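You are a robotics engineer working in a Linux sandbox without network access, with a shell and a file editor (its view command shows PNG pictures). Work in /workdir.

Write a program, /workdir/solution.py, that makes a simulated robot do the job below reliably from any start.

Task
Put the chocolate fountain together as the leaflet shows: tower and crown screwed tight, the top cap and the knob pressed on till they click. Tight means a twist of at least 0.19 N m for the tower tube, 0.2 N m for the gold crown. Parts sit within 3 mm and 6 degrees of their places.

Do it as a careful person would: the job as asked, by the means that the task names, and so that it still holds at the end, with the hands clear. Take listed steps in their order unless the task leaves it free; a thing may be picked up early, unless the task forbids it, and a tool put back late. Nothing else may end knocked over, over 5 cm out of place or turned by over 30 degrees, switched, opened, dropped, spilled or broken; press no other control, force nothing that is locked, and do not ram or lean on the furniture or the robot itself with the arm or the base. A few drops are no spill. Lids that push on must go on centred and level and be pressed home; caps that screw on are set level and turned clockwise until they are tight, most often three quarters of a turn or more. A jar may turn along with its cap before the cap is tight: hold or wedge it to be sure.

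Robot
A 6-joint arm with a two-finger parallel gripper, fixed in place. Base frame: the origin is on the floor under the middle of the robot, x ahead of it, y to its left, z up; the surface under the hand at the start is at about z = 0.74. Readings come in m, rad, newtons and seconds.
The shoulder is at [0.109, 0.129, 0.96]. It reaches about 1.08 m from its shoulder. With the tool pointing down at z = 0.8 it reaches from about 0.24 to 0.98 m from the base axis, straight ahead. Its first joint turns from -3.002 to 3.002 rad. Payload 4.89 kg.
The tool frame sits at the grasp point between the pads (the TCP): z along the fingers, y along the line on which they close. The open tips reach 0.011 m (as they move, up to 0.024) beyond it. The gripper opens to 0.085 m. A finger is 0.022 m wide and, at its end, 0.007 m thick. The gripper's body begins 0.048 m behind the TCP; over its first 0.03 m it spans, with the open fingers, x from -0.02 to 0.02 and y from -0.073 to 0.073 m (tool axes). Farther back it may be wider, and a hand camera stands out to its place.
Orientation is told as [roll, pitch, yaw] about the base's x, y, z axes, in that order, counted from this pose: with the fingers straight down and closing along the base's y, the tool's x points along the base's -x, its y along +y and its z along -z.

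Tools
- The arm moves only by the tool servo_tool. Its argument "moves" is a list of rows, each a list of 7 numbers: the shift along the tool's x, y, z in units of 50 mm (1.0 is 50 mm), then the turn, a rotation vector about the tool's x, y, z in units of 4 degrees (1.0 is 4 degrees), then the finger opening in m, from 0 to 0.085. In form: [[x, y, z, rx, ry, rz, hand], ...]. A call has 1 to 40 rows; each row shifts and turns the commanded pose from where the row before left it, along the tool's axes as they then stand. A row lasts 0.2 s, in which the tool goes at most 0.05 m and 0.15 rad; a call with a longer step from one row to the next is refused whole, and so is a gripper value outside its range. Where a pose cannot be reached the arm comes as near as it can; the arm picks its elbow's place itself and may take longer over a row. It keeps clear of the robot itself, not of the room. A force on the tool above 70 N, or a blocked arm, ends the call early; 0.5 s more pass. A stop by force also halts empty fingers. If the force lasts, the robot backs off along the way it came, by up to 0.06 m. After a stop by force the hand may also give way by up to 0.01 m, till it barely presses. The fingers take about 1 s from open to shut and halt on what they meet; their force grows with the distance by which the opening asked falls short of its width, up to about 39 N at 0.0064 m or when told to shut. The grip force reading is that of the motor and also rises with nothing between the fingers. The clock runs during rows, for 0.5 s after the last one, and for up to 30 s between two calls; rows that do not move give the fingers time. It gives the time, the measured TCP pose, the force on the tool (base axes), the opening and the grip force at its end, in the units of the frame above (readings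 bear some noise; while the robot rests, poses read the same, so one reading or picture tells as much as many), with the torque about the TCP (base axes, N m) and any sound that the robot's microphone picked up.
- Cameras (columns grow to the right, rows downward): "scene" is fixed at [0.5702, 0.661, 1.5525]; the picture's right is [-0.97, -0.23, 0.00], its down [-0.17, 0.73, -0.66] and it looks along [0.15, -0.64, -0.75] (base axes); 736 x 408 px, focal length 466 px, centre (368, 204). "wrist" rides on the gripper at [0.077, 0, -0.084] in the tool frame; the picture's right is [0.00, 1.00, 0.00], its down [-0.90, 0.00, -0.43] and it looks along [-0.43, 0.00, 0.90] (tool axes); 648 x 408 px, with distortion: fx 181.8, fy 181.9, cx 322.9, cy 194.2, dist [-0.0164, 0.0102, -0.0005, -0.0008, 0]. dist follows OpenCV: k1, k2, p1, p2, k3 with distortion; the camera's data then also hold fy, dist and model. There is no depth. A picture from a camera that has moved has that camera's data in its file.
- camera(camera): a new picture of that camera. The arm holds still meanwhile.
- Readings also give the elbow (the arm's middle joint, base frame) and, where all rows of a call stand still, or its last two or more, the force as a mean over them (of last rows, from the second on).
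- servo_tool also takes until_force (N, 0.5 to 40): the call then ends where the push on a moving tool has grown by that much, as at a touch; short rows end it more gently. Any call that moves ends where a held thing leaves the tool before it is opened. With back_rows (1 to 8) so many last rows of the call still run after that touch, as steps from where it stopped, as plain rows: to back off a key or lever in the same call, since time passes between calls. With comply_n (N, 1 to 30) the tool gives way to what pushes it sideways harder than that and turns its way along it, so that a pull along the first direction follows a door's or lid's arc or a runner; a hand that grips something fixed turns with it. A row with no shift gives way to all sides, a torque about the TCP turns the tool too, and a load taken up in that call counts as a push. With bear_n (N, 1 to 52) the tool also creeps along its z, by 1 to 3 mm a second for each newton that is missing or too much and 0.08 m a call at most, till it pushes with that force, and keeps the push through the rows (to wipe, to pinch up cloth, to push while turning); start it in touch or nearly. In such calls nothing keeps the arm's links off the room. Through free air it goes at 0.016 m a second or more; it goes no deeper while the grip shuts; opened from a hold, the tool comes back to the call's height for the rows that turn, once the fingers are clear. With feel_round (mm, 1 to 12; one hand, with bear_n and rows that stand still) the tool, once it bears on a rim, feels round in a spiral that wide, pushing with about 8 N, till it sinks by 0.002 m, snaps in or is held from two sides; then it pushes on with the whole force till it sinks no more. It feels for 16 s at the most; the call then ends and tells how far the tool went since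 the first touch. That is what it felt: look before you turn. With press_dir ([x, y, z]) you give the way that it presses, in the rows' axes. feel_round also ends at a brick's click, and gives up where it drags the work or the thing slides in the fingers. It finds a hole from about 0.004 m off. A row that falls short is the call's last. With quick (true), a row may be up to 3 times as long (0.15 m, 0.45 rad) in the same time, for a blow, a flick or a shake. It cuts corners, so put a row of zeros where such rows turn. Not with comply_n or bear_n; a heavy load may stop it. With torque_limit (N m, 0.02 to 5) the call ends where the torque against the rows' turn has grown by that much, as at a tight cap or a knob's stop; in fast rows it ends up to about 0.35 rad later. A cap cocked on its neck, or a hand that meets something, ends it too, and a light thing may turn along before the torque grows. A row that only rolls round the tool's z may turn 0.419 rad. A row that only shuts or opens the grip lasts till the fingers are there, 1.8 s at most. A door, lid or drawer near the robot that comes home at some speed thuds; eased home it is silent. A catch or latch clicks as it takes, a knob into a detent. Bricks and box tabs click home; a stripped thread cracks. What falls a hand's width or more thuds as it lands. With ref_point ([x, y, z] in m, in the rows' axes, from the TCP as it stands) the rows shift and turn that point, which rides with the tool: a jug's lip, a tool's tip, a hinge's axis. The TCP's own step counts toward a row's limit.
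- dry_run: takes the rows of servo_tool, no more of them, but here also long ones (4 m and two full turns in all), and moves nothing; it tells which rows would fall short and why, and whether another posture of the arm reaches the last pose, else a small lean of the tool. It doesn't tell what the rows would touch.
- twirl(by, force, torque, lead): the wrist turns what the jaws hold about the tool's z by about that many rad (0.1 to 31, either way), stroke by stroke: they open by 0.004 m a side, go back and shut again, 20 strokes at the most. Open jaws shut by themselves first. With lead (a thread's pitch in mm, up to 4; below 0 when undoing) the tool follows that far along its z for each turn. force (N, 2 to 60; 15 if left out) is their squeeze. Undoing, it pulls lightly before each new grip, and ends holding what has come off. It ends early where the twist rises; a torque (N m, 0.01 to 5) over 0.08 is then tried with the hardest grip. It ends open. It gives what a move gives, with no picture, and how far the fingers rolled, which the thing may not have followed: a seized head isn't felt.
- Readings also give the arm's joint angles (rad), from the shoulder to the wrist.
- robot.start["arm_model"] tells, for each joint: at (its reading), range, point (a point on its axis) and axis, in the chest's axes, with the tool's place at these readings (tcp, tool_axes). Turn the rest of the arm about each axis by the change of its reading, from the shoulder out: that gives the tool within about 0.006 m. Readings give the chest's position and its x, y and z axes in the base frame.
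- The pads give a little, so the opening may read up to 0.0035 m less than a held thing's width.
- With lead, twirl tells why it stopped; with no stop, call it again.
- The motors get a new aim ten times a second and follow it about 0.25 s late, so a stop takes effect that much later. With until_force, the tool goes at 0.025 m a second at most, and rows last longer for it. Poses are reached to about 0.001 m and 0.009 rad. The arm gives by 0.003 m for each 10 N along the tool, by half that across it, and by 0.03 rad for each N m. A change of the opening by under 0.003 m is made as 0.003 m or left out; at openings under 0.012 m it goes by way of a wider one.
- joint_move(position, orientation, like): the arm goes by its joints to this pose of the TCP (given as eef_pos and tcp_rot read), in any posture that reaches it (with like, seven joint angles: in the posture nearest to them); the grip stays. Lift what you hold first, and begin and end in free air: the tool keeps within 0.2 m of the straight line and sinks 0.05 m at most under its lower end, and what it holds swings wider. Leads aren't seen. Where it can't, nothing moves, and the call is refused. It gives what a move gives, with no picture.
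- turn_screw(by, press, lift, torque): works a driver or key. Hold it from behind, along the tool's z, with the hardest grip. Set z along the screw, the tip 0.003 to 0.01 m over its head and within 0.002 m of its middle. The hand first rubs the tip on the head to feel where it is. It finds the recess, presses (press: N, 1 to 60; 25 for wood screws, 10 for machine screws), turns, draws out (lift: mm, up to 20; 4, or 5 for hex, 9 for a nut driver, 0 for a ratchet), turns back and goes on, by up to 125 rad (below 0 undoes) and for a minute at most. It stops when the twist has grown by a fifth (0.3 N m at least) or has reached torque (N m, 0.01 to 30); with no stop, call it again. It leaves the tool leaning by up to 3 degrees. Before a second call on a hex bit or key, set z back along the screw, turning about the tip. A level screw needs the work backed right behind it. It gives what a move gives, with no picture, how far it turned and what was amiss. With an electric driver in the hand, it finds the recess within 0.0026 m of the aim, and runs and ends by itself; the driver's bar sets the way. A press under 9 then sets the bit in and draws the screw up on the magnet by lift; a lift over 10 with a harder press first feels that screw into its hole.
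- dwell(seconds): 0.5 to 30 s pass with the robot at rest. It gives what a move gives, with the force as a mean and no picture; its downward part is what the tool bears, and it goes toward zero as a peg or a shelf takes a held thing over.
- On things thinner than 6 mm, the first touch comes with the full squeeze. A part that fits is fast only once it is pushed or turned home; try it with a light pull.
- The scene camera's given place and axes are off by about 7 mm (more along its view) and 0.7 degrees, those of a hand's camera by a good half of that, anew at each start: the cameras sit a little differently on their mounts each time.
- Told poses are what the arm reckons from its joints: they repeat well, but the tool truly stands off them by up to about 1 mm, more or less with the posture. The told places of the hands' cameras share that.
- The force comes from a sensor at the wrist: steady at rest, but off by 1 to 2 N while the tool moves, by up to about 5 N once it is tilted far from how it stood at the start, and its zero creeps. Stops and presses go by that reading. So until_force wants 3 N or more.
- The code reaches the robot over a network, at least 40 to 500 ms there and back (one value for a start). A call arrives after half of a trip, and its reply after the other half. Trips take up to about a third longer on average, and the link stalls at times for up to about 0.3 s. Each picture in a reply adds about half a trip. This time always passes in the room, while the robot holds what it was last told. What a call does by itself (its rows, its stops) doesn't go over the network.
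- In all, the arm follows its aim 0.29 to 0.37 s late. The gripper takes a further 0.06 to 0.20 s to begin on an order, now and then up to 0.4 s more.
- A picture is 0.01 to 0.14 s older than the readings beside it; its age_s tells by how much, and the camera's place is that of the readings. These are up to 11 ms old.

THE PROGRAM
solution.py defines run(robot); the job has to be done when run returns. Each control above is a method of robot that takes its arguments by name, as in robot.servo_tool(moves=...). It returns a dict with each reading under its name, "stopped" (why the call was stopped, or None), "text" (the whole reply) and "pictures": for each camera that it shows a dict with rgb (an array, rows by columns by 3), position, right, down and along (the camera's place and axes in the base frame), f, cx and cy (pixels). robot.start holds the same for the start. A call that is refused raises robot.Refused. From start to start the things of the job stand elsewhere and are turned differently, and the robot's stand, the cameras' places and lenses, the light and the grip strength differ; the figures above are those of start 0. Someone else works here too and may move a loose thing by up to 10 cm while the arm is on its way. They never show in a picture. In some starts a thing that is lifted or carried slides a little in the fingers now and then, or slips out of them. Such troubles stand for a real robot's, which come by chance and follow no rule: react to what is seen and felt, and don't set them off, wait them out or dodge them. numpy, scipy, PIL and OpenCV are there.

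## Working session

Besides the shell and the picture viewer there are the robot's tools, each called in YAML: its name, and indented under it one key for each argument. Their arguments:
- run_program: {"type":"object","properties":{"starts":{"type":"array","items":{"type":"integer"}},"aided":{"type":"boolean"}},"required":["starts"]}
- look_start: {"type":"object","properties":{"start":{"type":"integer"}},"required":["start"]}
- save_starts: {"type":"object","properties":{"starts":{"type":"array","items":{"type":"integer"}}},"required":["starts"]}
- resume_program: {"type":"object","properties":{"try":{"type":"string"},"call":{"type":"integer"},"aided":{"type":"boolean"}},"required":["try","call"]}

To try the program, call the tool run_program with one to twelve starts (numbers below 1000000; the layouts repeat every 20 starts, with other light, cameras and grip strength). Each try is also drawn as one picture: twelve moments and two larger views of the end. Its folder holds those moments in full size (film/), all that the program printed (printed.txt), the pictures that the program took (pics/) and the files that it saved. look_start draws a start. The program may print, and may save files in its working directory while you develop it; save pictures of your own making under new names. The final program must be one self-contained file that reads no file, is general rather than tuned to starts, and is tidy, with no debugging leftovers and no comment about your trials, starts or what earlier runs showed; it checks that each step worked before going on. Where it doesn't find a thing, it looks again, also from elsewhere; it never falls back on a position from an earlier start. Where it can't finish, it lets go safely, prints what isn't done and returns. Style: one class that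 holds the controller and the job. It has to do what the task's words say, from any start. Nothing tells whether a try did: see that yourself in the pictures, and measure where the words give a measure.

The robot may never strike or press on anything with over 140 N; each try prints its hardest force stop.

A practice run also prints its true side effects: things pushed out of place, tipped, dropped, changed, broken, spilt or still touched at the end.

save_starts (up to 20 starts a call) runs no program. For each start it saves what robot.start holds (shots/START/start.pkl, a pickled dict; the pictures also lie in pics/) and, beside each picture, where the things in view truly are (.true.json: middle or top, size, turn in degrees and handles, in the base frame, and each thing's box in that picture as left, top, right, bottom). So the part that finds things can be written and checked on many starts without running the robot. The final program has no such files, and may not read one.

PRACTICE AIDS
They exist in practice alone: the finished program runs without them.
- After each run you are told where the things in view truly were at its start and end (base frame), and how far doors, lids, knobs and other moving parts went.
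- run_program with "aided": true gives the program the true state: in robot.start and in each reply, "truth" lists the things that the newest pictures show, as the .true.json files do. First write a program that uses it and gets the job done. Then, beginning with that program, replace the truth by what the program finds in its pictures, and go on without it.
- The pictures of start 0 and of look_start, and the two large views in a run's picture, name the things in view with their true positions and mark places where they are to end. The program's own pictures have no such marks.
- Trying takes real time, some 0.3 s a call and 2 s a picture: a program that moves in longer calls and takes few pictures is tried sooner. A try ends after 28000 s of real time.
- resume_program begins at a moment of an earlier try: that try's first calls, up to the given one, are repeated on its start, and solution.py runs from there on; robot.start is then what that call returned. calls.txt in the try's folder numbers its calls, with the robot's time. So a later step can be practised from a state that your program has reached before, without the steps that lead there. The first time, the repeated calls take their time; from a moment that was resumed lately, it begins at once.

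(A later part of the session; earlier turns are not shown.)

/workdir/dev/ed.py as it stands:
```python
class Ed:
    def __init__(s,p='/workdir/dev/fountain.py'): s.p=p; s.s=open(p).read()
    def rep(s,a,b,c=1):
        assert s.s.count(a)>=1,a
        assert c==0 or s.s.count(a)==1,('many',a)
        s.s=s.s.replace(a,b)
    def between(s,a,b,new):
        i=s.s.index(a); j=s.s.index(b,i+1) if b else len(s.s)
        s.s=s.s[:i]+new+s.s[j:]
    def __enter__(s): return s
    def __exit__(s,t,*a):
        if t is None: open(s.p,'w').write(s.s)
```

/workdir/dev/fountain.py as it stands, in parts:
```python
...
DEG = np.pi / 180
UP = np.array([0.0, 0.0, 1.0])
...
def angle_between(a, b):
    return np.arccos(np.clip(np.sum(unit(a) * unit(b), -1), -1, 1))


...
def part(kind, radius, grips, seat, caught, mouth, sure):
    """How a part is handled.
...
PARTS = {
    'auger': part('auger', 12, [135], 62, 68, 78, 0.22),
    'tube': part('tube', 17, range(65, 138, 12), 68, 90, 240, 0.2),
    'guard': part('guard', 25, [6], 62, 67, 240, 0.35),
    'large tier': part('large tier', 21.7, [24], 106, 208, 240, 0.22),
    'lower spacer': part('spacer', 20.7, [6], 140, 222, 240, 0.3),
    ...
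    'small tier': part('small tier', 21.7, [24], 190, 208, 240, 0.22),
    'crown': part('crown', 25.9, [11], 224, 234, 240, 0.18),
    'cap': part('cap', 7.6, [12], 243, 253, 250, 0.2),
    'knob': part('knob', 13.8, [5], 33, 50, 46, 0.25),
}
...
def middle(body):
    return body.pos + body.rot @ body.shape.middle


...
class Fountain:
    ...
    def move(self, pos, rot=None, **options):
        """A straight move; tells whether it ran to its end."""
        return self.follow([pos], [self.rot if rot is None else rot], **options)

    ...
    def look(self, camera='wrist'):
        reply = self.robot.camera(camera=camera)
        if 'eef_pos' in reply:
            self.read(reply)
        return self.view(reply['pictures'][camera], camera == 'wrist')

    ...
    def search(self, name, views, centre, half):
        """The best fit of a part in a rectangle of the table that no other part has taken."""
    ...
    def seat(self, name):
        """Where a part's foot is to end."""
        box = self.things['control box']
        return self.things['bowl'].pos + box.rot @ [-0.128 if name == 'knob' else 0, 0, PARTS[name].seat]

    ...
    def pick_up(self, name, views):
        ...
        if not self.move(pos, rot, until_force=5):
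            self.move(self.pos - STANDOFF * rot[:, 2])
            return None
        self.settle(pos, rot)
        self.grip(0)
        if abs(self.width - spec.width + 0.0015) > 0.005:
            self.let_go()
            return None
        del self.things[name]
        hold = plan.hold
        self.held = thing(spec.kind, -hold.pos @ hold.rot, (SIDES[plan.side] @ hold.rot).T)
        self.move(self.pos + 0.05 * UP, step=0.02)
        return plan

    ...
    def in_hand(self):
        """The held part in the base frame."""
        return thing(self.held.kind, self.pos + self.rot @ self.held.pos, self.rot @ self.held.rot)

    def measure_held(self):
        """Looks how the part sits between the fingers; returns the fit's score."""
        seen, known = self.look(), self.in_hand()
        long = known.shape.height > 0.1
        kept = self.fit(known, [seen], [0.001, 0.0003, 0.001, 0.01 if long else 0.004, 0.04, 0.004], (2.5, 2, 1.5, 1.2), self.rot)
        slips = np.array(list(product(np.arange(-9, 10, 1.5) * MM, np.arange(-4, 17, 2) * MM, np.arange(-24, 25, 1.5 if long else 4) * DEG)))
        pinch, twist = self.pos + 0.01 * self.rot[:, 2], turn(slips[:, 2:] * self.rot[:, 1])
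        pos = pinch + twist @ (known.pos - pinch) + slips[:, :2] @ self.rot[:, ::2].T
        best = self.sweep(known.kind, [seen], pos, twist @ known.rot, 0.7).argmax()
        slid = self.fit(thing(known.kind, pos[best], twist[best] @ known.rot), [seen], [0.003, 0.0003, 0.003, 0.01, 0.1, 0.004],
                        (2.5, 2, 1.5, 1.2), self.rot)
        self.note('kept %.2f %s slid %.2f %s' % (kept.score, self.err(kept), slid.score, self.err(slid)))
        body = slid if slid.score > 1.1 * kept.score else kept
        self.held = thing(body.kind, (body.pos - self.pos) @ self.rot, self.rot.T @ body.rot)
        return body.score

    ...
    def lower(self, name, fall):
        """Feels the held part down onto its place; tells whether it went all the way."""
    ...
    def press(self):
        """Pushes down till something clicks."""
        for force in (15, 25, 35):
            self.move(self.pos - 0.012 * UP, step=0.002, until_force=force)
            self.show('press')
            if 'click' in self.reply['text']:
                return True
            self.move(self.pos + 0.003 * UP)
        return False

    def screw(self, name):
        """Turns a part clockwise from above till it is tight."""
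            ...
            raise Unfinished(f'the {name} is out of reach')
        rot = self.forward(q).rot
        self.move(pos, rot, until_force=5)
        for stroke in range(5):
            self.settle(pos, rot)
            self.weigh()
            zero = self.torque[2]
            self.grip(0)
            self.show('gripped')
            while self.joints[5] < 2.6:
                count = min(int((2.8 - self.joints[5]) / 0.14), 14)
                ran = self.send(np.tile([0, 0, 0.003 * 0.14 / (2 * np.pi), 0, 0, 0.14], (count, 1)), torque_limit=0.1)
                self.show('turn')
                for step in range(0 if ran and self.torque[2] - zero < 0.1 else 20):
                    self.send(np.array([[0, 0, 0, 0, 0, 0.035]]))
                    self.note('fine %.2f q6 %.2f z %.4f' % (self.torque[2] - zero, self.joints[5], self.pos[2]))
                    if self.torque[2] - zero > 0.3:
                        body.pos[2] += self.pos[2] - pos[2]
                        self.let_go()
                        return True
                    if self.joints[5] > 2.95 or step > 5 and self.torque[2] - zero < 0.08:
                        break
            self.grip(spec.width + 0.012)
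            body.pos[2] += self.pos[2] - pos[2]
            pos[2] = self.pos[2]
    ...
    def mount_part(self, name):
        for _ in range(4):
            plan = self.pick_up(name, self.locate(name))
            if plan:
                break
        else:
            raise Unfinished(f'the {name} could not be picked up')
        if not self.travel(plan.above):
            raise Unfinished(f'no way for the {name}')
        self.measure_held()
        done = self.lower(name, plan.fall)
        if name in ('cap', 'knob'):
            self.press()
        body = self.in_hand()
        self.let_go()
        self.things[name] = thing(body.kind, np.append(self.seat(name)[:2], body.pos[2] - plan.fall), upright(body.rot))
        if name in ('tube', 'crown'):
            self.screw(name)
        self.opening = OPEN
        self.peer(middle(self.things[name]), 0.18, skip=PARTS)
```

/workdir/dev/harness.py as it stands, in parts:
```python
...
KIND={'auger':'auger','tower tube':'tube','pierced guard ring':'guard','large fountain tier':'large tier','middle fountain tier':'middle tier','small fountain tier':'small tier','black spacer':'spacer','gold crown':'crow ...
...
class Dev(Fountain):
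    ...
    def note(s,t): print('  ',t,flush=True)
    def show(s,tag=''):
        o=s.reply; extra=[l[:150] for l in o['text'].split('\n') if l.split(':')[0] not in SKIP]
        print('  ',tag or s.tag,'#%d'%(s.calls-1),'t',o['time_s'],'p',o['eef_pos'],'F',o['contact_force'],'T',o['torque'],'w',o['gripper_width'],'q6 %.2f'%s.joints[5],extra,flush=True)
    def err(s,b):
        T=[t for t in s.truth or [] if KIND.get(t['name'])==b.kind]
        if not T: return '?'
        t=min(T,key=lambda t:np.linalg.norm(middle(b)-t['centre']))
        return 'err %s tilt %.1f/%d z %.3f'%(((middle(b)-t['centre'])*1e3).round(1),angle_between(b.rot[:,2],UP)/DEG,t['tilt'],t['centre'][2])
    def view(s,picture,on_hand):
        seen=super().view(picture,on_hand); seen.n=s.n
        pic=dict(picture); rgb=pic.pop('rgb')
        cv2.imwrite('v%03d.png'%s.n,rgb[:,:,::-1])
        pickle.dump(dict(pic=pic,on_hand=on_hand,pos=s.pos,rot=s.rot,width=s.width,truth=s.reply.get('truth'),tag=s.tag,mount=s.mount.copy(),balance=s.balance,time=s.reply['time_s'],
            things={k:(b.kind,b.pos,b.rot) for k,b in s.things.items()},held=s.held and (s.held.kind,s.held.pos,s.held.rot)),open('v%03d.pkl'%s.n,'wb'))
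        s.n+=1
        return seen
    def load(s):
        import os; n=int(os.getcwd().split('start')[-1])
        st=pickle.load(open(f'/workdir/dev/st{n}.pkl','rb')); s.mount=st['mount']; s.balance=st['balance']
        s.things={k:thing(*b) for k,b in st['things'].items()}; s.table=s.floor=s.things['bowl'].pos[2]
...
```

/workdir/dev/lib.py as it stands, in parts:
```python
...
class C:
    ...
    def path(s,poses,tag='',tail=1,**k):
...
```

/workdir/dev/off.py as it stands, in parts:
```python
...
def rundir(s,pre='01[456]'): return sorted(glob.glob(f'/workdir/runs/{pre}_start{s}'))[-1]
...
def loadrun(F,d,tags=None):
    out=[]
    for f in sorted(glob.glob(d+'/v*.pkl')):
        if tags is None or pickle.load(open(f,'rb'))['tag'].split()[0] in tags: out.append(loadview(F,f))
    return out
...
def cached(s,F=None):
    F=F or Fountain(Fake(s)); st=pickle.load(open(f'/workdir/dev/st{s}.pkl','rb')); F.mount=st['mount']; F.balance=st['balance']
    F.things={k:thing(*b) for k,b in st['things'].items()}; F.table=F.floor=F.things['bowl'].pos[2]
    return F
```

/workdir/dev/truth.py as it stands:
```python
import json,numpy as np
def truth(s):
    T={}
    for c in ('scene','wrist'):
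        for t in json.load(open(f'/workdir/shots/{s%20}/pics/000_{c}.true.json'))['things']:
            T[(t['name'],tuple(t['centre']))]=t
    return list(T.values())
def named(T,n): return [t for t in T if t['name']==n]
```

```bash
cd /workdir && cat > /tmp/e1.py <<'E'
from ed import Ed
with Ed() as e:
    e.rep("if 'click' in self.reply['text']:","if 'heard:' in self.reply['text']:")
    e.rep("""    'crown': part('crown', 25.9, [11], 224, 234, 240, 0.18),
    'cap': part('cap', 7.6, [12], 243, 253, 250, 0.2),
    'knob': part('knob', 13.8, [5], 33, 50, 46, 0.25),""","""    'crown': part('crown', 25.9, [11], 230, 234, 240, 0.18),
    'cap': part('cap', 7.6, [12], 246, 253, 250, 0.2),
    'knob': part('knob', 13.8, [5], 33, 50, 46, 0.25),""")
    e.rep("body = slid if slid.score > 1.1 * kept.score else kept","body = self.choose(kept, slid)")
    e.rep("        del self.things[name]\n","        del self.things[name]\n")
    e.rep("""        self.move(self.pos + 0.05 * UP, step=0.02)
        return plan""","""        self.tag = 'gripped ' + name
        self.look()
        self.move(self.pos + 0.05 * UP, step=0.02)
        self.tag = 'lifted ' + name
        self.look()
        self.note('lifted ' + self.err(self.in_hand()))
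        return plan""")
    e.rep("""            self.screw(name)
""","""            self.note('screwed %s' % self.screw(name))
            self.things[name].pos[2] = self.seat(name)[2] - 0.006
        self.tag = 'placed ' + name
""")
    e.rep("""        done = self.lower(name, plan.fall)
""","""        done = self.lower(name, plan.fall)
        self.tag = 'lowered ' + name
        self.look()
        self.note('lowered %s ' % done + self.err(self.in_hand()))
""")
    e.rep("""                    self.note('fine %.2f q6 %.2f z %.4f' % (self.torque[2] - zero, self.joints[5], self.pos[2]))
""","")
    e.rep("""                self.show('turn')
""","")
    e.rep("""            self.show('gripped')
""","""            self.note('stroke %d z %.4f w %.4f' % (stroke, self.pos[2], self.width))
""")
    e.rep("""            self.show('press')
""","")
with Ed('/workdir/dev/harness.py') as e:
    e.rep("    def view(s,","""    def miss(s,b):
        T=[t for t in s.truth or [] if KIND.get(t['name'])==b.kind]
        if not T: return 0
        t=min(T,key=lambda t:np.linalg.norm(middle(b)-t['centre']))
        return np.linalg.norm(middle(b)-t['centre'])*1e3+0.5*abs(angle_between(b.rot[:,2],UP)/DEG-t['tilt'])
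    def choose(s,a,b): return b if s.miss(b)<s.miss(a)-1 else a
    def view(s,""")
E
PYTHONPATH=dev python3 /tmp/e1.py
cat > /tmp/t17.py <<'E'
import sys; sys.path.insert(0,'/workdir/dev')
from off import *
for s in (7,9):
    F=cached(s); V=loadrun(F,rundir(s),('cal','over'))
    bad=[]
    for n,sp in PARTS.items():
        b=F.things[n]; T=[t for t in truth(s) if KIND.get(t['name'])==sp.kind]; e=[np.linalg.norm(middle(b)-t['centre']) for t in T]; i=np.argmin(e)
        if e[i]>0.008: bad.append((n,T[i]['centre'])); del F.things[n]
    for n,c in bad:
        b=F.things[n]=F.search(n,V,c,(0.016,0.016)); print(s,n,b.score,middle(b)-c)
    pickle.dump(dict(mount=F.mount,balance=F.balance,things={k:(b.kind,b.pos,b.rot) for k,b in F.things.items()}),open(f'/workdir/dev/st{s}.pkl','wb'))
E
python3 /tmp/t17.py
cat > solution.py <<'E'
import sys; sys.path.insert(0,'/workdir/dev')
from harness import *
def run(robot):
    F=Dev(robot); F.load()
    try:
        for name in PARTS:
            F.mount_part(name)
            print('   end',F.err(F.things[name]),'t',F.reply['time_s'],'#',F.calls-1)
            if F.miss(F.things[name])>12 and name not in ('cap','knob'): print('BAD'); break
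    except Unfinished as e: print('UNFINISHED',e)
    print('\n'*30)
E
```

```text
7 tube 0.41825760277605356 [-1.62764456e-05  1.86196254e-04 -1.26556811e-04]
9 large tier 0.6454026500135779 [-1.24400977e-03 -9.19776179e-05 -1.92084846e-03]
9 middle tier 0.7791488292394948 [-0.0003263  -0.00084715 -0.00085249]
```

run_program:
  starts: [0,1,2,3,4,5,6,7,8,9]
  aided: true

```text
start 0: the program ran to its end; ended at 128 s after 125 calls; force stops 0; side effects: none; picture: runs/019_start0/film.png
truly, at the start (base frame, m): fountain base middle [0.774, -0.048, 0.789], turned -90.0 degrees; auger middle [0.85, 0.145, 0.837], turned -86.0 degrees; pierced guard ring middle [0.778, 0.14, 0.761], turned -86.0 degrees; large fountain tier middle [0.851, 0.307, 0.764], turned -27.0 degrees; black spacer middle [0.704, 0.126, 0.759], turned -111.0 degrees; middle fountain tier middle [0.853, -0.378, 0.764], turned 61.0 degrees; black spacer middle [0.689, -0.178, 0.757], turned 92.0 degrees; small fountain tier middle [0.711, 0.251, 0.765], turned -86.0 degrees; tower tube middle [0.902, -0.195, 0.765], turned 56.0 degrees; gold crown middle [0.778, -0.214, 0.761], turned -90.0 degrees; white top cap middle [0.743, -0.334, 0.761], turned -4.0 degrees; red knob middle [0.716, -0.403, 0.749], turned -166.0 degrees; blue peg board middle [0.79, -0.276, 0.752], turned -90.0 degrees; blue tier board middle [0.785, 0.216, 0.751], turned -86.0 degrees
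truly, at the end (base frame, m): fountain base middle [0.774, -0.048, 0.789], turned -90.0 degrees; auger middle [0.905, -0.253, 0.785], turned 8.0 degrees; pierced guard ring middle [0.778, 0.14, 0.761], turned -86.0 degrees; large fountain tier middle [0.851, 0.307, 0.764], turned -27.0 degrees; black spacer middle [0.704, 0.126, 0.759], turned -111.0 degrees; middle fountain tier middle [0.853, -0.378, 0.764], turned 61.0 degrees; black spacer middle [0.689, -0.178, 0.757], turned 92.0 degrees; small fountain tier middle [0.711, 0.251, 0.765], turned -86.0 degrees; tower tube middle [0.902, -0.195, 0.765], turned 56.0 degrees; gold crown middle [0.778, -0.214, 0.761], turned -90.0 degrees; white top cap middle [0.743, -0.334, 0.761], turned -4.0 degrees; red knob middle [0.716, -0.403, 0.749], turned -166.0 degrees; blue peg board middle [0.79, -0.276, 0.752], turned -90.0 degrees; fountain leaflet middle [1.086, -0.033, 0.873], turned -92.0 degrees; blue tier board middle [0.785, 0.216, 0.751], turned -86.0 degrees
auger v2 located 0.37 err [-0.  -0.3  0.7] tilt 0.1/0 z 0.837
   lifted err [ 0.4 -0.1  0.6] tilt 0.0/0 z 0.887
   picked lean 0 w 0.0236 # 7
   kept 0.34 err [-0.3  0.3  0.6] tilt 0.5/0 z 0.922 slid 0.35 err [ -2.5 -13.7  -8.6] tilt 23.6/0 z 0.922
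   held v5 0.34 before err [-0.4  0.5  0.6] tilt 0.0/0 z 0.922 after err [-0.3  0.3  0.6] tilt 0.5/0 z 0.922
   auger short 11.4 poke [0. 0.]
   auger short 11.4 poke [1.6 0. ]
   auger short 11.4 poke [0.8 1.4]
   auger short 11.5 poke [-0.8  1.4]
   auger short 11.3 poke [-1.6  0. ]
   auger short 11.2 poke [-0.8 -1.4]
   auger short 11.3 poke [ 0.8 -1.4]
   auger short 7.3 poke [3.2 0. ]
   auger short 15.8 poke [2.8 1.6]
   auger short 15.7 poke [1.6 2.8]
   auger short 15.6 poke [0.  3.2]
   auger short 15.7 poke [-1.6  2.8]
   auger short 15.8 poke [-2.8  1.6]
   auger short 15.8 poke [-3.2  0. ]
   auger short 15.8 poke [-2.8 -1.6]
   auger short 15.6 poke [-1.6 -2.8]
   auger short 11.0 poke [-0.  -3.2]
   auger short 11.0 poke [ 1.6 -2.8]
   auger short 11.0 poke [ 2.8 -1.6]
   auger short 8.3 poke [4.8 0. ]
   auger short 9.2 poke [4.4 1.8]
   auger short 9.6 poke [3.4 3.4]
   auger short 9.1 poke [1.8 4.4]
   auger short 9.1 poke [0.  4.8]
   auger short 7.1 poke [-1.8  4.4]
   auger short 9.0 poke [-3.4  3.4]
   auger short 7.8 poke [-4.4  1.8]
   auger short 16.0 poke [-4.8  0. ]
   auger short 16.1 poke [-4.4 -1.8]
   auger short 16.0 poke [-3.4 -3.4]
   auger short 16.0 poke [-1.8 -4.4]
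   auger short 15.9 poke [-0.  -4.8]
   auger short 15.9 poke [ 1.8 -4.4]
   auger short 15.8 poke [ 3.4 -3.4]
   auger short 16.0 poke [ 4.4 -1.8]
   lowered False err [-0.2  1.2  1. ] tilt 0.0/0 z 0.907
   > #116 t 127.1 p [0.8075, -0.0504, 1.0283] F [0.9, 0.1, 0.0] T [-0.03, 0.15, -0.01] w 0.0352 q6 1.46 ['heard: thud']
   end err [-101.5  205.   123. ] tilt 0.0/67 z 0.785 t 128.4 # 117
BAD

start 1: the program ran to its end; ended at 627 s after 337 calls; force stops 0; side effects: none; picture: runs/019_start1/film.png
truly, at the start (base frame, m): fountain base middle [0.37, -0.643, 0.789], turned -131.0 degrees; auger middle [0.55, -0.589, 0.837], turned -139.0 degrees; pierced guard ring middle [0.506, -0.547, 0.761], turned -68.0 degrees; large fountain tier middle [0.726, -0.502, 0.762], turned -55.0 degrees; black spacer middle [0.578, -0.437, 0.759], turned -70.0 degrees; middle fountain tier middle [0.228, -0.887, 0.765], turned -135.0 degrees; black spacer middle [0.212, -0.688, 0.758], turned 49.0 degrees; small fountain tier middle [0.551, -0.334, 0.762], turned -167.0 degrees; tower tube middle [0.308, -0.823, 0.834], turned -135.0 degrees; gold crown middle [0.258, -0.772, 0.761], turned -135.0 degrees; white top cap middle [0.167, -0.819, 0.761], turned 149.0 degrees; red knob middle [0.09, -0.863, 0.749], turned 136.0 degrees
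truly, at the end (base frame, m): fountain base middle [0.37, -0.643, 0.789], turned -131.0 degrees; pierced guard ring middle [0.392, -0.663, 0.815], turned -79.0 degrees; large fountain tier middle [0.392, -0.662, 0.863], turned -88.0 degrees; middle fountain tier middle [0.392, -0.663, 0.905], turned -124.0 degrees; small fountain tier middle [0.393, -0.663, 0.947], turned 167.0 degrees; gold crown middle [0.392, -0.663, 0.977], turned 48.0 degrees; white top cap middle [0.392, -0.663, 0.997], turned 169.0 degrees; red knob middle [0.295, -0.579, 0.78], turned -160.0 degrees; blue peg board middle [0.222, -0.824, 0.752], turned -135.0 degrees; blue tier board middle [0.568, -0.495, 0.751], turned -139.0 degrees; fountain leaflet middle [0.612, -0.841, 0.873], turned -129.0 degrees
  0.4 -0.5] tilt 1.7/1 z 1.012
   held v61 0.63 before err [-0.5  0.5 -0.3] tilt 0.4/1 z 1.012 after err [-0.3  0.5 -0.4] tilt 1.4/1 z 1.012
   small tier short 0.2 poke [0. 0.]
   lowered True err [ 0.2  0.3 -0.3] tilt 0.5/0 z 0.947
   end err [-0.3  0.4 -0.3] tilt 0.0/0 z 0.947 t 418.1 # 161
crown v66 located 0.84 err [-0.8 -0.3 -0.5] tilt 0.7/0 z 0.761
   lifted err [-1.1 -0.4 -0.7] tilt 0.3/0 z 0.811
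   picked lean 0 w 0.0513 # 171
   kept 0.58 err [-0.5 -0.6 -0.8] tilt 0.1/0 z 1.007 slid 0.58 err [-0.4 -0.5 -0.9] tilt 0.3/0 z 1.007
   held v69 0.58 before err [-0.  -0.6 -0.8] tilt 0.2/0 z 1.007 after err [-0.5 -0.6 -0.8] tilt 0.1/0 z 1.007
   crown short -0.9 poke [0. 0.]
   lowered True err [-0.6  0.  -0.3] tilt 0.2/0 z 0.982
   stroke 0 z 1.0015 w 0.0513
   stroke 1 z 1.0003 w 0.0507
   stroke 2 z 0.9988 w 0.0517
   screwed True
   end err [-0.3  0.4 -0.4] tilt 0.0/0 z 0.977 t 533.9 # 209
cap v74 located 0.64 err [-0.5  0.3 -1.3] tilt 0.5/0 z 0.761
   lifted err [ 0.   0.  -1.1] tilt 0.7/0 z 0.811
   picked lean 0 w 0.016 # 219
   kept 0.48 err [ 0.3 -0.  -0.8] tilt 0.3/0 z 1.016 slid 0.30 err [ 13.2   4.4 -16.6] tilt 27.2/0 z 1.016
   held v77 0.48 before err [ 0.5  0.  -1.2] tilt 0.5/0 z 1.016 after err [ 0.3 -0.  -0.8] tilt 0.3/0 z 1.016
   cap short -0.8 poke [0. 0.]
   lowered True err [ 0.3 -0.1 -0.5] tilt 0.3/0 z 0.998
   > #225 t 572.2 p [0.3925, -0.6624, 1.0204] F [0.0, -0.5, 1.7] T [0.06, -0.02, 0.01] w 0.016 q6 1.52 ['heard: snap', "stopped in row 8: the force on the tool changed by as much as was asked; the commanded pose now lies on the row's line, as far along as the tool got"]
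   end err [-0.3  0.4 -0.5] tilt 0.0/0 z 0.997 t 577.8 # 228
knob v82 located 0.81 err [-0.3  0.2 -0.1] tilt 0.5/0 z 0.749
   lifted err [-0.7  0.2  0.1] tilt 0.7/0 z 0.799
   picked lean -7 w 0.0269 # 238
   kept 0.46 err [-0.3 -0.2 -0.3] tilt 0.3/0 z 0.808 slid 0.26 err [  2.5  -8.2 -14.4] tilt 10.3/0 z 0.808
   held v85 0.46 before err [ 0.1 -0.8  0. ] tilt 0.2/0 z 0.808 after err [-0.3 -0.2 -0.3] tilt 0.3/0 z 0.808
   knob short -0.6 poke [0. 0.]
   lowered True err [-0.3 -0.   0.2] tilt 0.5/1 z 0.781
   > #246 t 621.1 p [0.294, -0.5778, 0.8012] F [-0.4, 0.2, 1.4] T [0.01, 0.01, 0.04] w 0.0269 q6 -0.18 ['heard: snap', "stopped in row 8: the force on the tool changed by as much as was asked; the commanded pose now lies on the row's line, as far along as the tool got"]
   end err [-0.3 -0.1 -0.5] tilt 0.0/0 z 0.780 t 626.2 # 249

start 2: the program ran to its end; ended at 655 s after 349 calls; force stops 0; side effects: none; picture: runs/019_start2/film.png
truly, at the start (base frame, m): fountain base middle [0.75, -0.256, 0.789], turned -87.0 degrees; auger middle [0.86, -0.055, 0.837], turned -77.0 degrees; pierced guard ring middle [0.79, -0.072, 0.761], turned -77.0 degrees; large fountain tier middle [0.839, 0.102, 0.764], turned 29.0 degrees; black spacer middle [0.686, -0.063, 0.759], turned -160.0 degrees; middle fountain tier middle [0.843, -0.507, 0.765], turned -91.0 degrees; black spacer middle [0.682, -0.406, 0.758], turned 177.0 degrees; small fountain tier middle [0.685, 0.064, 0.765], turned 151.0 degrees; tower tube middle [0.899, -0.378, 0.765], turned 89.0 degrees; gold crown middle [0.785, -0.404, 0.761], turned -91.0 degrees; white top cap middle [0.736, -0.47, 0.761], turned -91.0 degrees; red knob middle [0.744, -0.598, 0.749], turned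 -179.0 degrees; blue tier board middle [0.785, 0.004, 0.751], turned -77.0 degrees
truly, at the end (base frame, m): fountain base middle [0.75, -0.256, 0.789], turned -87.0 degrees; pierced guard ring middle [0.779, -0.254, 0.815], turned -90.0 degrees; large fountain tier middle [0.78, -0.255, 0.863], turned 2.0 degrees; middle fountain tier middle [0.78, -0.254, 0.905], turned -81.0 degrees; small fountain tier middle [0.78, -0.255, 0.947], turned 130.0 degrees; gold crown middle [0.78, -0.254, 0.977], turned 91.0 degrees; white top cap middle [0.78, -0.254, 0.997], turned -74.0 degrees; red knob middle [0.652, -0.262, 0.78], turned -147.0 degrees; blue peg board middle [0.796, -0.466, 0.752], turned -91.0 degrees; blue tier board middle [0.785, 0.004, 0.751], turned -77.0 degrees; fountain leaflet middle [1.086, -0.214, 0.873], turned -83.0 degrees

   lifted err [-0.1 -0.2  0.1] tilt 1.0/0 z 0.814
   picked lean 0 w 0.0436 # 164
   kept 0.54 err [ 0.4 -0.2  1.2] tilt 0.6/1 z 1.011 slid 0.55 err [ 0.7 -0.2  1.1] tilt 1.0/1 z 1.011
   held v61 0.54 before err [-0.   0.   0.4] tilt 0.2/1 z 1.011 after err [ 0.4 -0.2  1.2] tilt 0.6/1 z 1.011
   small tier short 0.8 poke [0. 0.]
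   lowered True err [ 0.1 -0.1  1.3] tilt 0.4/0 z 0.947
   end err [0.1 0.3 1.3] tilt 0.0/0 z 0.947 t 439.4 # 172
crown v66 located 0.83 err [ 0.4 -0.7  1. ] tilt 0.9/0 z 0.761
   lifted err [ 0.3 -0.6  1. ] tilt 0.7/0 z 0.811
   picked lean 0 w 0.0502 # 182
   kept 0.48 err [ 0.1 -0.7  1.1] tilt 0.9/1 z 1.006 slid 0.47 err [-0.1 -1.3  1.6] tilt 0.5/1 z 1.006
   held v69 0.48 before err [ 0.3 -0.3  1.6] tilt 0.2/1 z 1.006 after err [ 0.1 -0.7  1.1] tilt 0.9/1 z 1.006
   crown short -0.8 poke [0. 0.]
   lowered True err [-0.3 -0.8  0.8] tilt 0.3/0 z 0.982
   stroke 0 z 1.0027 w 0.0512
   stroke 1 z 1.0008 w 0.0508
   stroke 2 z 0.9966 w 0.0515
   screwed True
   end err [ 0.1 -0.7  0.5] tilt 0.0/0 z 0.977 t 565.9 # 226
cap v74 located 0.61 err [-0.  -0.9 -0.1] tilt 0.9/0 z 0.761
   lifted err [-0.3 -0.5  0.4] tilt 1.3/0 z 0.810
   picked lean 0 w 0.0155 # 233
   kept 0.32 err [-0.5 -0.7  0.5] tilt 0.7/2 z 1.017 slid 0.41 err [  2.4  -6.8 -10.4] tilt 25.1/2 z 1.017
   held v77 0.32 before err [-0.7 -0.2  0.4] tilt 0.2/2 z 1.017 after err [-0.5 -0.7  0.5] tilt 0.7/2 z 1.017
   cap short -0.8 poke [0. 0.]
   lowered True err [ 0.3 -1.1 -0.5] tilt 0.2/1 z 0.999
   > #237 t 598.7 p [0.7799, -0.2541, 1.0214] F [-0.8, 0.1, 0.1] T [-0.06, -0.16, 0.03] w 0.0155 q6 0.61 ['heard: snap', "stopped in row 8: the force on the tool changed by as much as was asked; the commanded pose now lies on the row's line, as far along as the tool got"]
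   end err [ 0.1 -0.7  0.2] tilt 0.0/0 z 0.997 t 604.1 # 240
knob v82 located 0.71 err [-0.1 -0.8  0.4] tilt 0.9/0 z 0.749
   lifted err [-0.6 -0.4  0.7] tilt 0.5/0 z 0.799
   picked lean -7 w 0.0267 # 250
   kept 0.42 err [-0.3 -0.1  1.2] tilt 0.4/1 z 0.808 slid 0.31 err [  7.7  -4.3 -11.6] tilt 8.7/1 z 0.808
   held v85 0.42 before err [-0.7  0.1  0.5] tilt 0.3/1 z 0.808 after err [-0.3 -0.1  1.2] tilt 0.4/1 z 0.808
   knob short -0.9 poke [0. 0.]
   lowered True err [0.5 0.1 0.9] tilt 0.3/1 z 0.781
   > #258 t 647.9 p [0.6504, -0.2611, 0.8012] F [-7.6, -1.3, 16.8] T [-0.01, -0.1, 0.07] w 0.0267 q6 -0.15 ['heard: snap']
   end err [0.3 0.5 0.5] tilt 0.0/0 z 0.780 t 653.9 # 261

start 3: the program ran to its end; ended at 611 s after 396 calls; force stops 0; side effects: none; picture: runs/019_start3/film.png
truly, at the start (base frame, m): fountain base middle [0.722, -0.205, 0.789], turned -95.0 degrees; auger middle [0.792, -0.031, 0.837], turned -83.0 degrees; pierced guard ring middle [0.721, -0.04, 0.761], turned -83.0 degrees; large fountain tier middle [0.788, 0.098, 0.765], turned 109.0 degrees; black spacer middle [0.859, -0.05, 0.756], turned 14.0 degrees; middle fountain tier middle [0.788, -0.466, 0.765], turned -90.0 degrees; black spacer middle [0.859, -0.365, 0.757], turned 170.0 degrees; small fountain tier middle [0.631, 0.067, 0.765], turned 152.0 degrees; tower tube middle [0.8, -0.364, 0.834], turned -90.0 degrees; gold crown middle [0.728, -0.364, 0.761], turned -90.0 degrees; white top cap middle [0.657, -0.439, 0.761], turned -78.0 degrees; red knob middle [0.75, -0.554, 0.749], turned -56.0 degrees; blue tier board middle [0.724, 0.036, 0.751], turned -83.0 degrees
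truly, at the end (base frame, m): fountain base middle [0.722, -0.205, 0.789], turned -95.0 degrees; pierced guard ring middle [0.751, -0.207, 0.815], turned -87.0 degrees; large fountain tier middle [0.752, -0.208, 0.863], turned 89.0 degrees; middle fountain tier middle [0.752, -0.207, 0.905], turned -74.0 degrees; small fountain tier middle [0.751, -0.207, 0.947], turned 134.0 degrees; tower tube middle [0.751, -0.207, 0.888], turned -74.0 degrees; gold crown middle [0.751, -0.207, 0.977], turned 89.0 degrees; white top cap middle [0.657, -0.439, 0.761], turned -87.0 degrees; red knob middle [0.624, -0.197, 0.78], turned -15.0 degrees; blue peg board middle [0.74, -0.426, 0.752], turned -90.0 degrees; blue tier board middle [0.724, 0.036, 0.751], turned -83.0 degrees; fountain leaflet middle [1.005, -0.251, 0.873], turned -87.0 degrees
207
   kept 0.71 err [-0.   0.8 -0.5] tilt 1.1/0 z 1.013 slid 0.69 err [ 0.   1.2 -0.3] tilt 2.6/0 z 1.013
   held v61 0.71 before err [ 0.   0.4 -1.1] tilt 0.2/0 z 1.013 after err [-0.   0.8 -0.5] tilt 1.1/0 z 1.013
   small tier short 0.7 poke [0. 0.]
   lowered True err [0.  1.1 0.3] tilt 0.1/0 z 0.947
   end err [0.4 0.2 0.3] tilt 0.0/0 z 0.947 t 418.1 # 213
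crown v66 located 0.87 err [ 0.   0.2 -0.9] tilt 0.3/0 z 0.761
   lifted err [ 0.5  0.7 -0.6] tilt 0.2/0 z 0.811
   picked lean 0 w 0.0511 # 223
   kept 0.53 err [0.9 1.  0.4] tilt 0.2/0 z 1.007 slid 0.54 err [0.8 0.9 0.3] tilt 0.3/0 z 1.007
   held v69 0.53 before err [ 1.3  1.1 -0.2] tilt 0.1/0 z 1.007 after err [0.9 1.  0.4] tilt 0.2/0 z 1.007
   crown short -0.6 poke [0. 0.]
   lowered True err [ 0.5  0.5 -0. ] tilt 0.1/0 z 0.982
   stroke 0 z 1.0016 w 0.0511
   stroke 1 z 0.9997 w 0.0504
   stroke 2 z 0.9983 w 0.0517
   screwed True
   end err [ 0.4  0.2 -0.4] tilt 0.0/0 z 0.977 t 529.8 # 266
cap v74 located 0.65 err [-0.   0.3 -1.4] tilt 0.8/0 z 0.761
   > #275 t 547.5 p [0.6569, -0.4386, 0.8332] F [-0.1, 0.1, -0.2] T [0.0, -0.01, -0.01] w 0.0 q6 2.59 ['stopped in row 4: the held thing left the tool; the commanded pose is now the measured one']
   lifted err [-0.5  0.6 47.9] tilt 1.0/0 z 0.761
   picked lean 0 w 0.0 # 275
   kept 0.03 err [ 94.9 232.3 255.3] tilt 0.1/0 z 0.761 slid 0.27 err [110.  233.  242.3] tilt 28.8/0 z 0.761
   held v77 0.03 before err [ 94.8 232.3 255.3] tilt 0.2/0 z 0.761 after err [ 94.9 232.3 255.3] tilt 0.1/0 z 0.761
   cap short -4.1 poke [0. 0.]
   lowered True err [ 94.5 232.  233.3] tilt 0.1/0 z 0.761
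   end err [ 94.4 232.2 217.9] tilt 0.0/0 z 0.761 t 571.9 # 289
knob v82 located 0.82 err [-0.   0.8 -0.4] tilt 0.6/0 z 0.749
   lifted err [ 0.1  0.4 -1.6] tilt 0.7/0 z 0.800
   picked lean -7 w 0.0272 # 299
   kept 0.43 err [ 0.1 -0.  -0.7] tilt 0.4/1 z 0.811 slid 0.30 err [  7.3  -4.6 -13.7] tilt 10.1/1 z 0.811
   held v85 0.43 before err [ 0.1  0.1 -1.4] tilt 0.4/1 z 0.811 after err [ 0.1 -0.  -0.7] tilt 0.4/1 z 0.811
   knob short -1.1 poke [0. 0.]
   lowered True err [ 0.  -0.3 -0.2] tilt 0.3/1 z 0.781
   > #305 t 606.1 p [0.6225, -0.1955, 0.8002] F [0.7, 0.0, -1.8] T [-0.05, 0.0, 0.02] w 0.0272 q6 0.04 ['heard: snap', "stopped in row 6: the force on the tool changed by as much as was asked; the commanded pose now lies on the row's line, as far along as the tool got"]
   end err [-0.3 -0.1 -0.5] tilt 0.0/0 z 0.780 t 610.6 # 308

start 4: the program ran to its end; ended at 737 s after 442 calls; force stops 0; side effects: none; picture: runs/019_start4/film.png
truly, at the start (base frame, m): fountain base middle [0.331, -0.678, 0.789], turned -133.0 degrees; auger middle [0.529, -0.614, 0.837], turned -132.0 degrees; pierced guard ring middle [0.452, -0.562, 0.761], turned -48.0 degrees; large fountain tier middle [0.653, -0.501, 0.763], turned -104.0 degrees; black spacer middle [0.409, -0.497, 0.759], turned -13.0 degrees; middle fountain tier middle [0.146, -0.983, 0.763], turned -77.0 degrees; black spacer middle [0.154, -0.731, 0.758], turned -109.0 degrees; small fountain tier middle [0.49, -0.393, 0.765], turned 164.0 degrees; tower tube middle [0.318, -0.911, 0.763], turned -69.0 degrees; gold crown middle [0.042, -0.832, 0.758], turned -136.0 degrees; white top cap middle [0.197, -0.869, 0.761], turned 123.0 degrees; red knob middle [0.108, -0.808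, 0.757], turned -124.0 degrees
truly, at the end (base frame, m): fountain base middle [0.331, -0.678, 0.789], turned -133.0 degrees; pierced guard ring middle [0.353, -0.698, 0.815], turned -61.0 degrees; large fountain tier middle [0.353, -0.699, 0.863], turned -136.0 degrees; middle fountain tier middle [0.353, -0.698, 0.905], turned -55.0 degrees; small fountain tier middle [0.352, -0.698, 0.947], turned 140.0 degrees; gold crown middle [0.353, -0.698, 0.977], turned 57.0 degrees; white top cap middle [0.353, -0.698, 0.997], turned 131.0 degrees; red knob middle [0.26, -0.61, 0.78], turned -146.0 degrees; blue peg board middle [0.187, -0.86, 0.752], turned -135.0 degrees; blue tier board middle [0.535, -0.518, 0.751], turned -132.0 degrees; fountain leaflet middle [0.545, -0.91, 0.873], turned -137.0 degrees
0.3  0.1 -0.5] tilt 3.1/1 z 1.011
   held v63 0.66 before err [-0.7  0.3 -0.9] tilt 0.4/1 z 1.011 after err [-0.3  0.3 -0.4] tilt 2.4/1 z 1.011
   small tier short 0.2 poke [0. 0.]
   lowered True err [-0.1 -0.3 -0.9] tilt 0.4/2 z 0.948
   end err [ 0.6 -0.1  0.1] tilt 0.0/0 z 0.947 t 535.8 # 264
crown v68 located 0.71 err [-0.3 -0.2 -0.8] tilt 14.7/15 z 0.758
   lifted err [ 0.5 -0.1 -0.7] tilt 14.9/15 z 0.808
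   picked lean 0 w 0.0515 # 273
   kept 0.55 err [-0.4  0.1 -0.9] tilt 0.6/0 z 1.008 slid 0.55 err [-0.1  0.  -0.6] tilt 0.3/0 z 1.008
   held v71 0.55 before err [-0.4  0.  -1.2] tilt 0.3/0 z 1.008 after err [-0.4  0.1 -0.9] tilt 0.6/0 z 1.008
   crown short -1.1 poke [0. 0.]
   lowered True err [-0.1  0.3 -0.2] tilt 0.2/0 z 0.982
   stroke 0 z 1.0013 w 0.0511
   stroke 1 z 1.0002 w 0.0515
   stroke 2 z 0.9992 w 0.0508
   screwed True
   end err [-0.4 -0.1 -0.1] tilt 0.0/0 z 0.977 t 659.8 # 317
cap v76 located 0.62 err [ 0.4 -0.1 -0.7] tilt 1.2/0 z 0.761
   lifted err [-0.5  0.6 -0.5] tilt 1.6/0 z 0.811
   picked lean 7 w 0.0158 # 327
   kept 0.47 err [ 0.3  0.2 -1.2] tilt 0.1/2 z 1.017 slid 0.34 err [ -2.1   2.5 -17.2] tilt 13.8/2 z 1.017
   held v79 0.47 before err [-0.   0.6 -1.2] tilt 0.1/2 z 1.017 after err [ 0.3  0.2 -1.2] tilt 0.1/2 z 1.017
   cap short -1.5 poke [0. 0.]
   lowered True err [-0.3  0.2 -0.8] tilt 0.1/2 z 0.998
   > #333 t 693.1 p [0.3511, -0.6963, 1.0214] F [-0.3, -0.7, 0.0] T [0.02, -0.08, 0.04] w 0.0158 q6 2.54 ['heard: snap', "stopped in row 8: the force on the tool changed by as much as was asked; the commanded pose now lies on the row's line, as far along as the tool got"]
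   end err [-0.4 -0.1 -1.1] tilt 0.0/0 z 0.997 t 698.2 # 336
knob v84 located 0.84 err [ 0.2 -0.5  0.3] tilt 1.3/0 z 0.757
   lifted err [ 0.3 -0.2  0.9] tilt 2.1/0 z 0.807
   picked lean 7 w 0.0266 # 345
   kept 0.56 err [0.3 0.4 0.5] tilt 0.8/2 z 0.809 slid 0.46 err [-12.    2.2 -14.4] tilt 24.7/2 z 0.809
   held v87 0.56 before err [-0.2  0.6  0.5] tilt 0.3/2 z 0.809 after err [0.3 0.4 0.5] tilt 0.8/2 z 0.809
   knob short -0.9 poke [0. 0.]
   lowered True err [ 0.3 -0.   0.3] tilt 0.4/2 z 0.781
   > #349 t 730.9 p [0.258, -0.61, 0.8016] F [-2.4, -1.7, 0.0] T [-0.01, 0.02, -0.04] w 0.0266 q6 1.75 ['heard: snap', "stopped in row 7: the force on the tool changed by as much as was asked; the commanded pose now lies on the row's line, as far along as the tool got"]
   end err [0.9 1.2 0.2] tilt 0.0/0 z 0.780 t 736.0 # 352

start 5: the program ran to its end; ended at 552 s after 325 calls; force stops 0; side effects: none; picture: runs/019_start5/film.png
truly, at the start (base frame, m): fountain base middle [0.474, -0.615, 0.789], turned -135.0 degrees; auger middle [0.661, -0.563, 0.837], turned -137.0 degrees; pierced guard ring middle [0.612, -0.51, 0.761], turned -137.0 degrees; large fountain tier middle [0.787, -0.432, 0.765], turned -50.0 degrees; black spacer middle [0.51, -0.44, 0.756], turned -84.0 degrees; middle fountain tier middle [0.338, -0.899, 0.764], turned 129.0 degrees; black spacer middle [0.314, -0.646, 0.756], turned 19.0 degrees; small fountain tier middle [0.639, -0.349, 0.765], turned 104.0 degrees; tower tube middle [0.415, -0.788, 0.834], turned -135.0 degrees; gold crown middle [0.364, -0.737, 0.761], turned -135.0 degrees; white top cap middle [0.176, -0.796, 0.757], turned 152.0 degrees; red knob middle [0.258, -0.796, 0.757], turned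 -168.0 degrees
truly, at the end (base frame, m): fountain base middle [0.474, -0.615, 0.789], turned -135.0 degrees; pierced guard ring middle [0.496, -0.637, 0.815], turned -153.0 degrees; large fountain tier middle [0.495, -0.637, 0.863], turned -73.0 degrees; middle fountain tier middle [0.495, -0.637, 0.905], turned 143.0 degrees; small fountain tier middle [0.495, -0.636, 0.947], turned 81.0 degrees; gold crown middle [0.495, -0.636, 0.977], turned 53.0 degrees; white top cap middle [0.495, -0.636, 0.997], turned -176.0 degrees; red knob middle [0.405, -0.546, 0.78], turned -154.0 degrees; blue peg board middle [0.328, -0.789, 0.752], turned -135.0 degrees; blue tier board middle [0.675, -0.468, 0.751], turned -137.0 degrees; fountain leaflet middle [0.662, -0.844, 0.873], turned -134.0 degrees
.1  0.2  1.1] tilt 0.4/1 z 1.010
   held v61 0.63 before err [ 0.2 -0.4  0.7] tilt 0.6/1 z 1.010 after err [-0.1  0.1  1. ] tilt 0.1/1 z 1.010
   small tier short 0.5 poke [0. 0.]
   lowered True err [-0.6  0.1  1.4] tilt 0.2/0 z 0.947
   end err [-0.5 -0.4  1.4] tilt 0.0/0 z 0.947 t 369.1 # 153
crown v66 located 0.83 err [-0.6 -0.   1.4] tilt 0.9/0 z 0.761
   lifted err [ 0.6 -0.3  0.9] tilt 0.6/0 z 0.811
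   picked lean 0 w 0.0512 # 163
   kept 0.55 err [-0.1 -0.3  0.4] tilt 0.7/1 z 1.007 slid 0.55 err [ 0.1 -0.2  0.1] tilt 1.1/1 z 1.007
   held v69 0.55 before err [ 0.8 -0.1  1.3] tilt 0.1/1 z 1.007 after err [-0.1 -0.3  0.4] tilt 0.7/1 z 1.007
   crown short -1.1 poke [0. 0.]
   lowered True err [-0.6 -0.7  0.7] tilt 0.1/0 z 0.982
   stroke 0 z 1.0032 w 0.0515
   stroke 1 z 1.0015 w 0.0504
   stroke 2 z 0.9997 w 0.0512
   screwed True
   end err [-0.5 -0.4  0.9] tilt 0.0/0 z 0.977 t 478.4 # 202
cap v74 located 0.63 err [-0.   0.5  0.3] tilt 22.7/24 z 0.757
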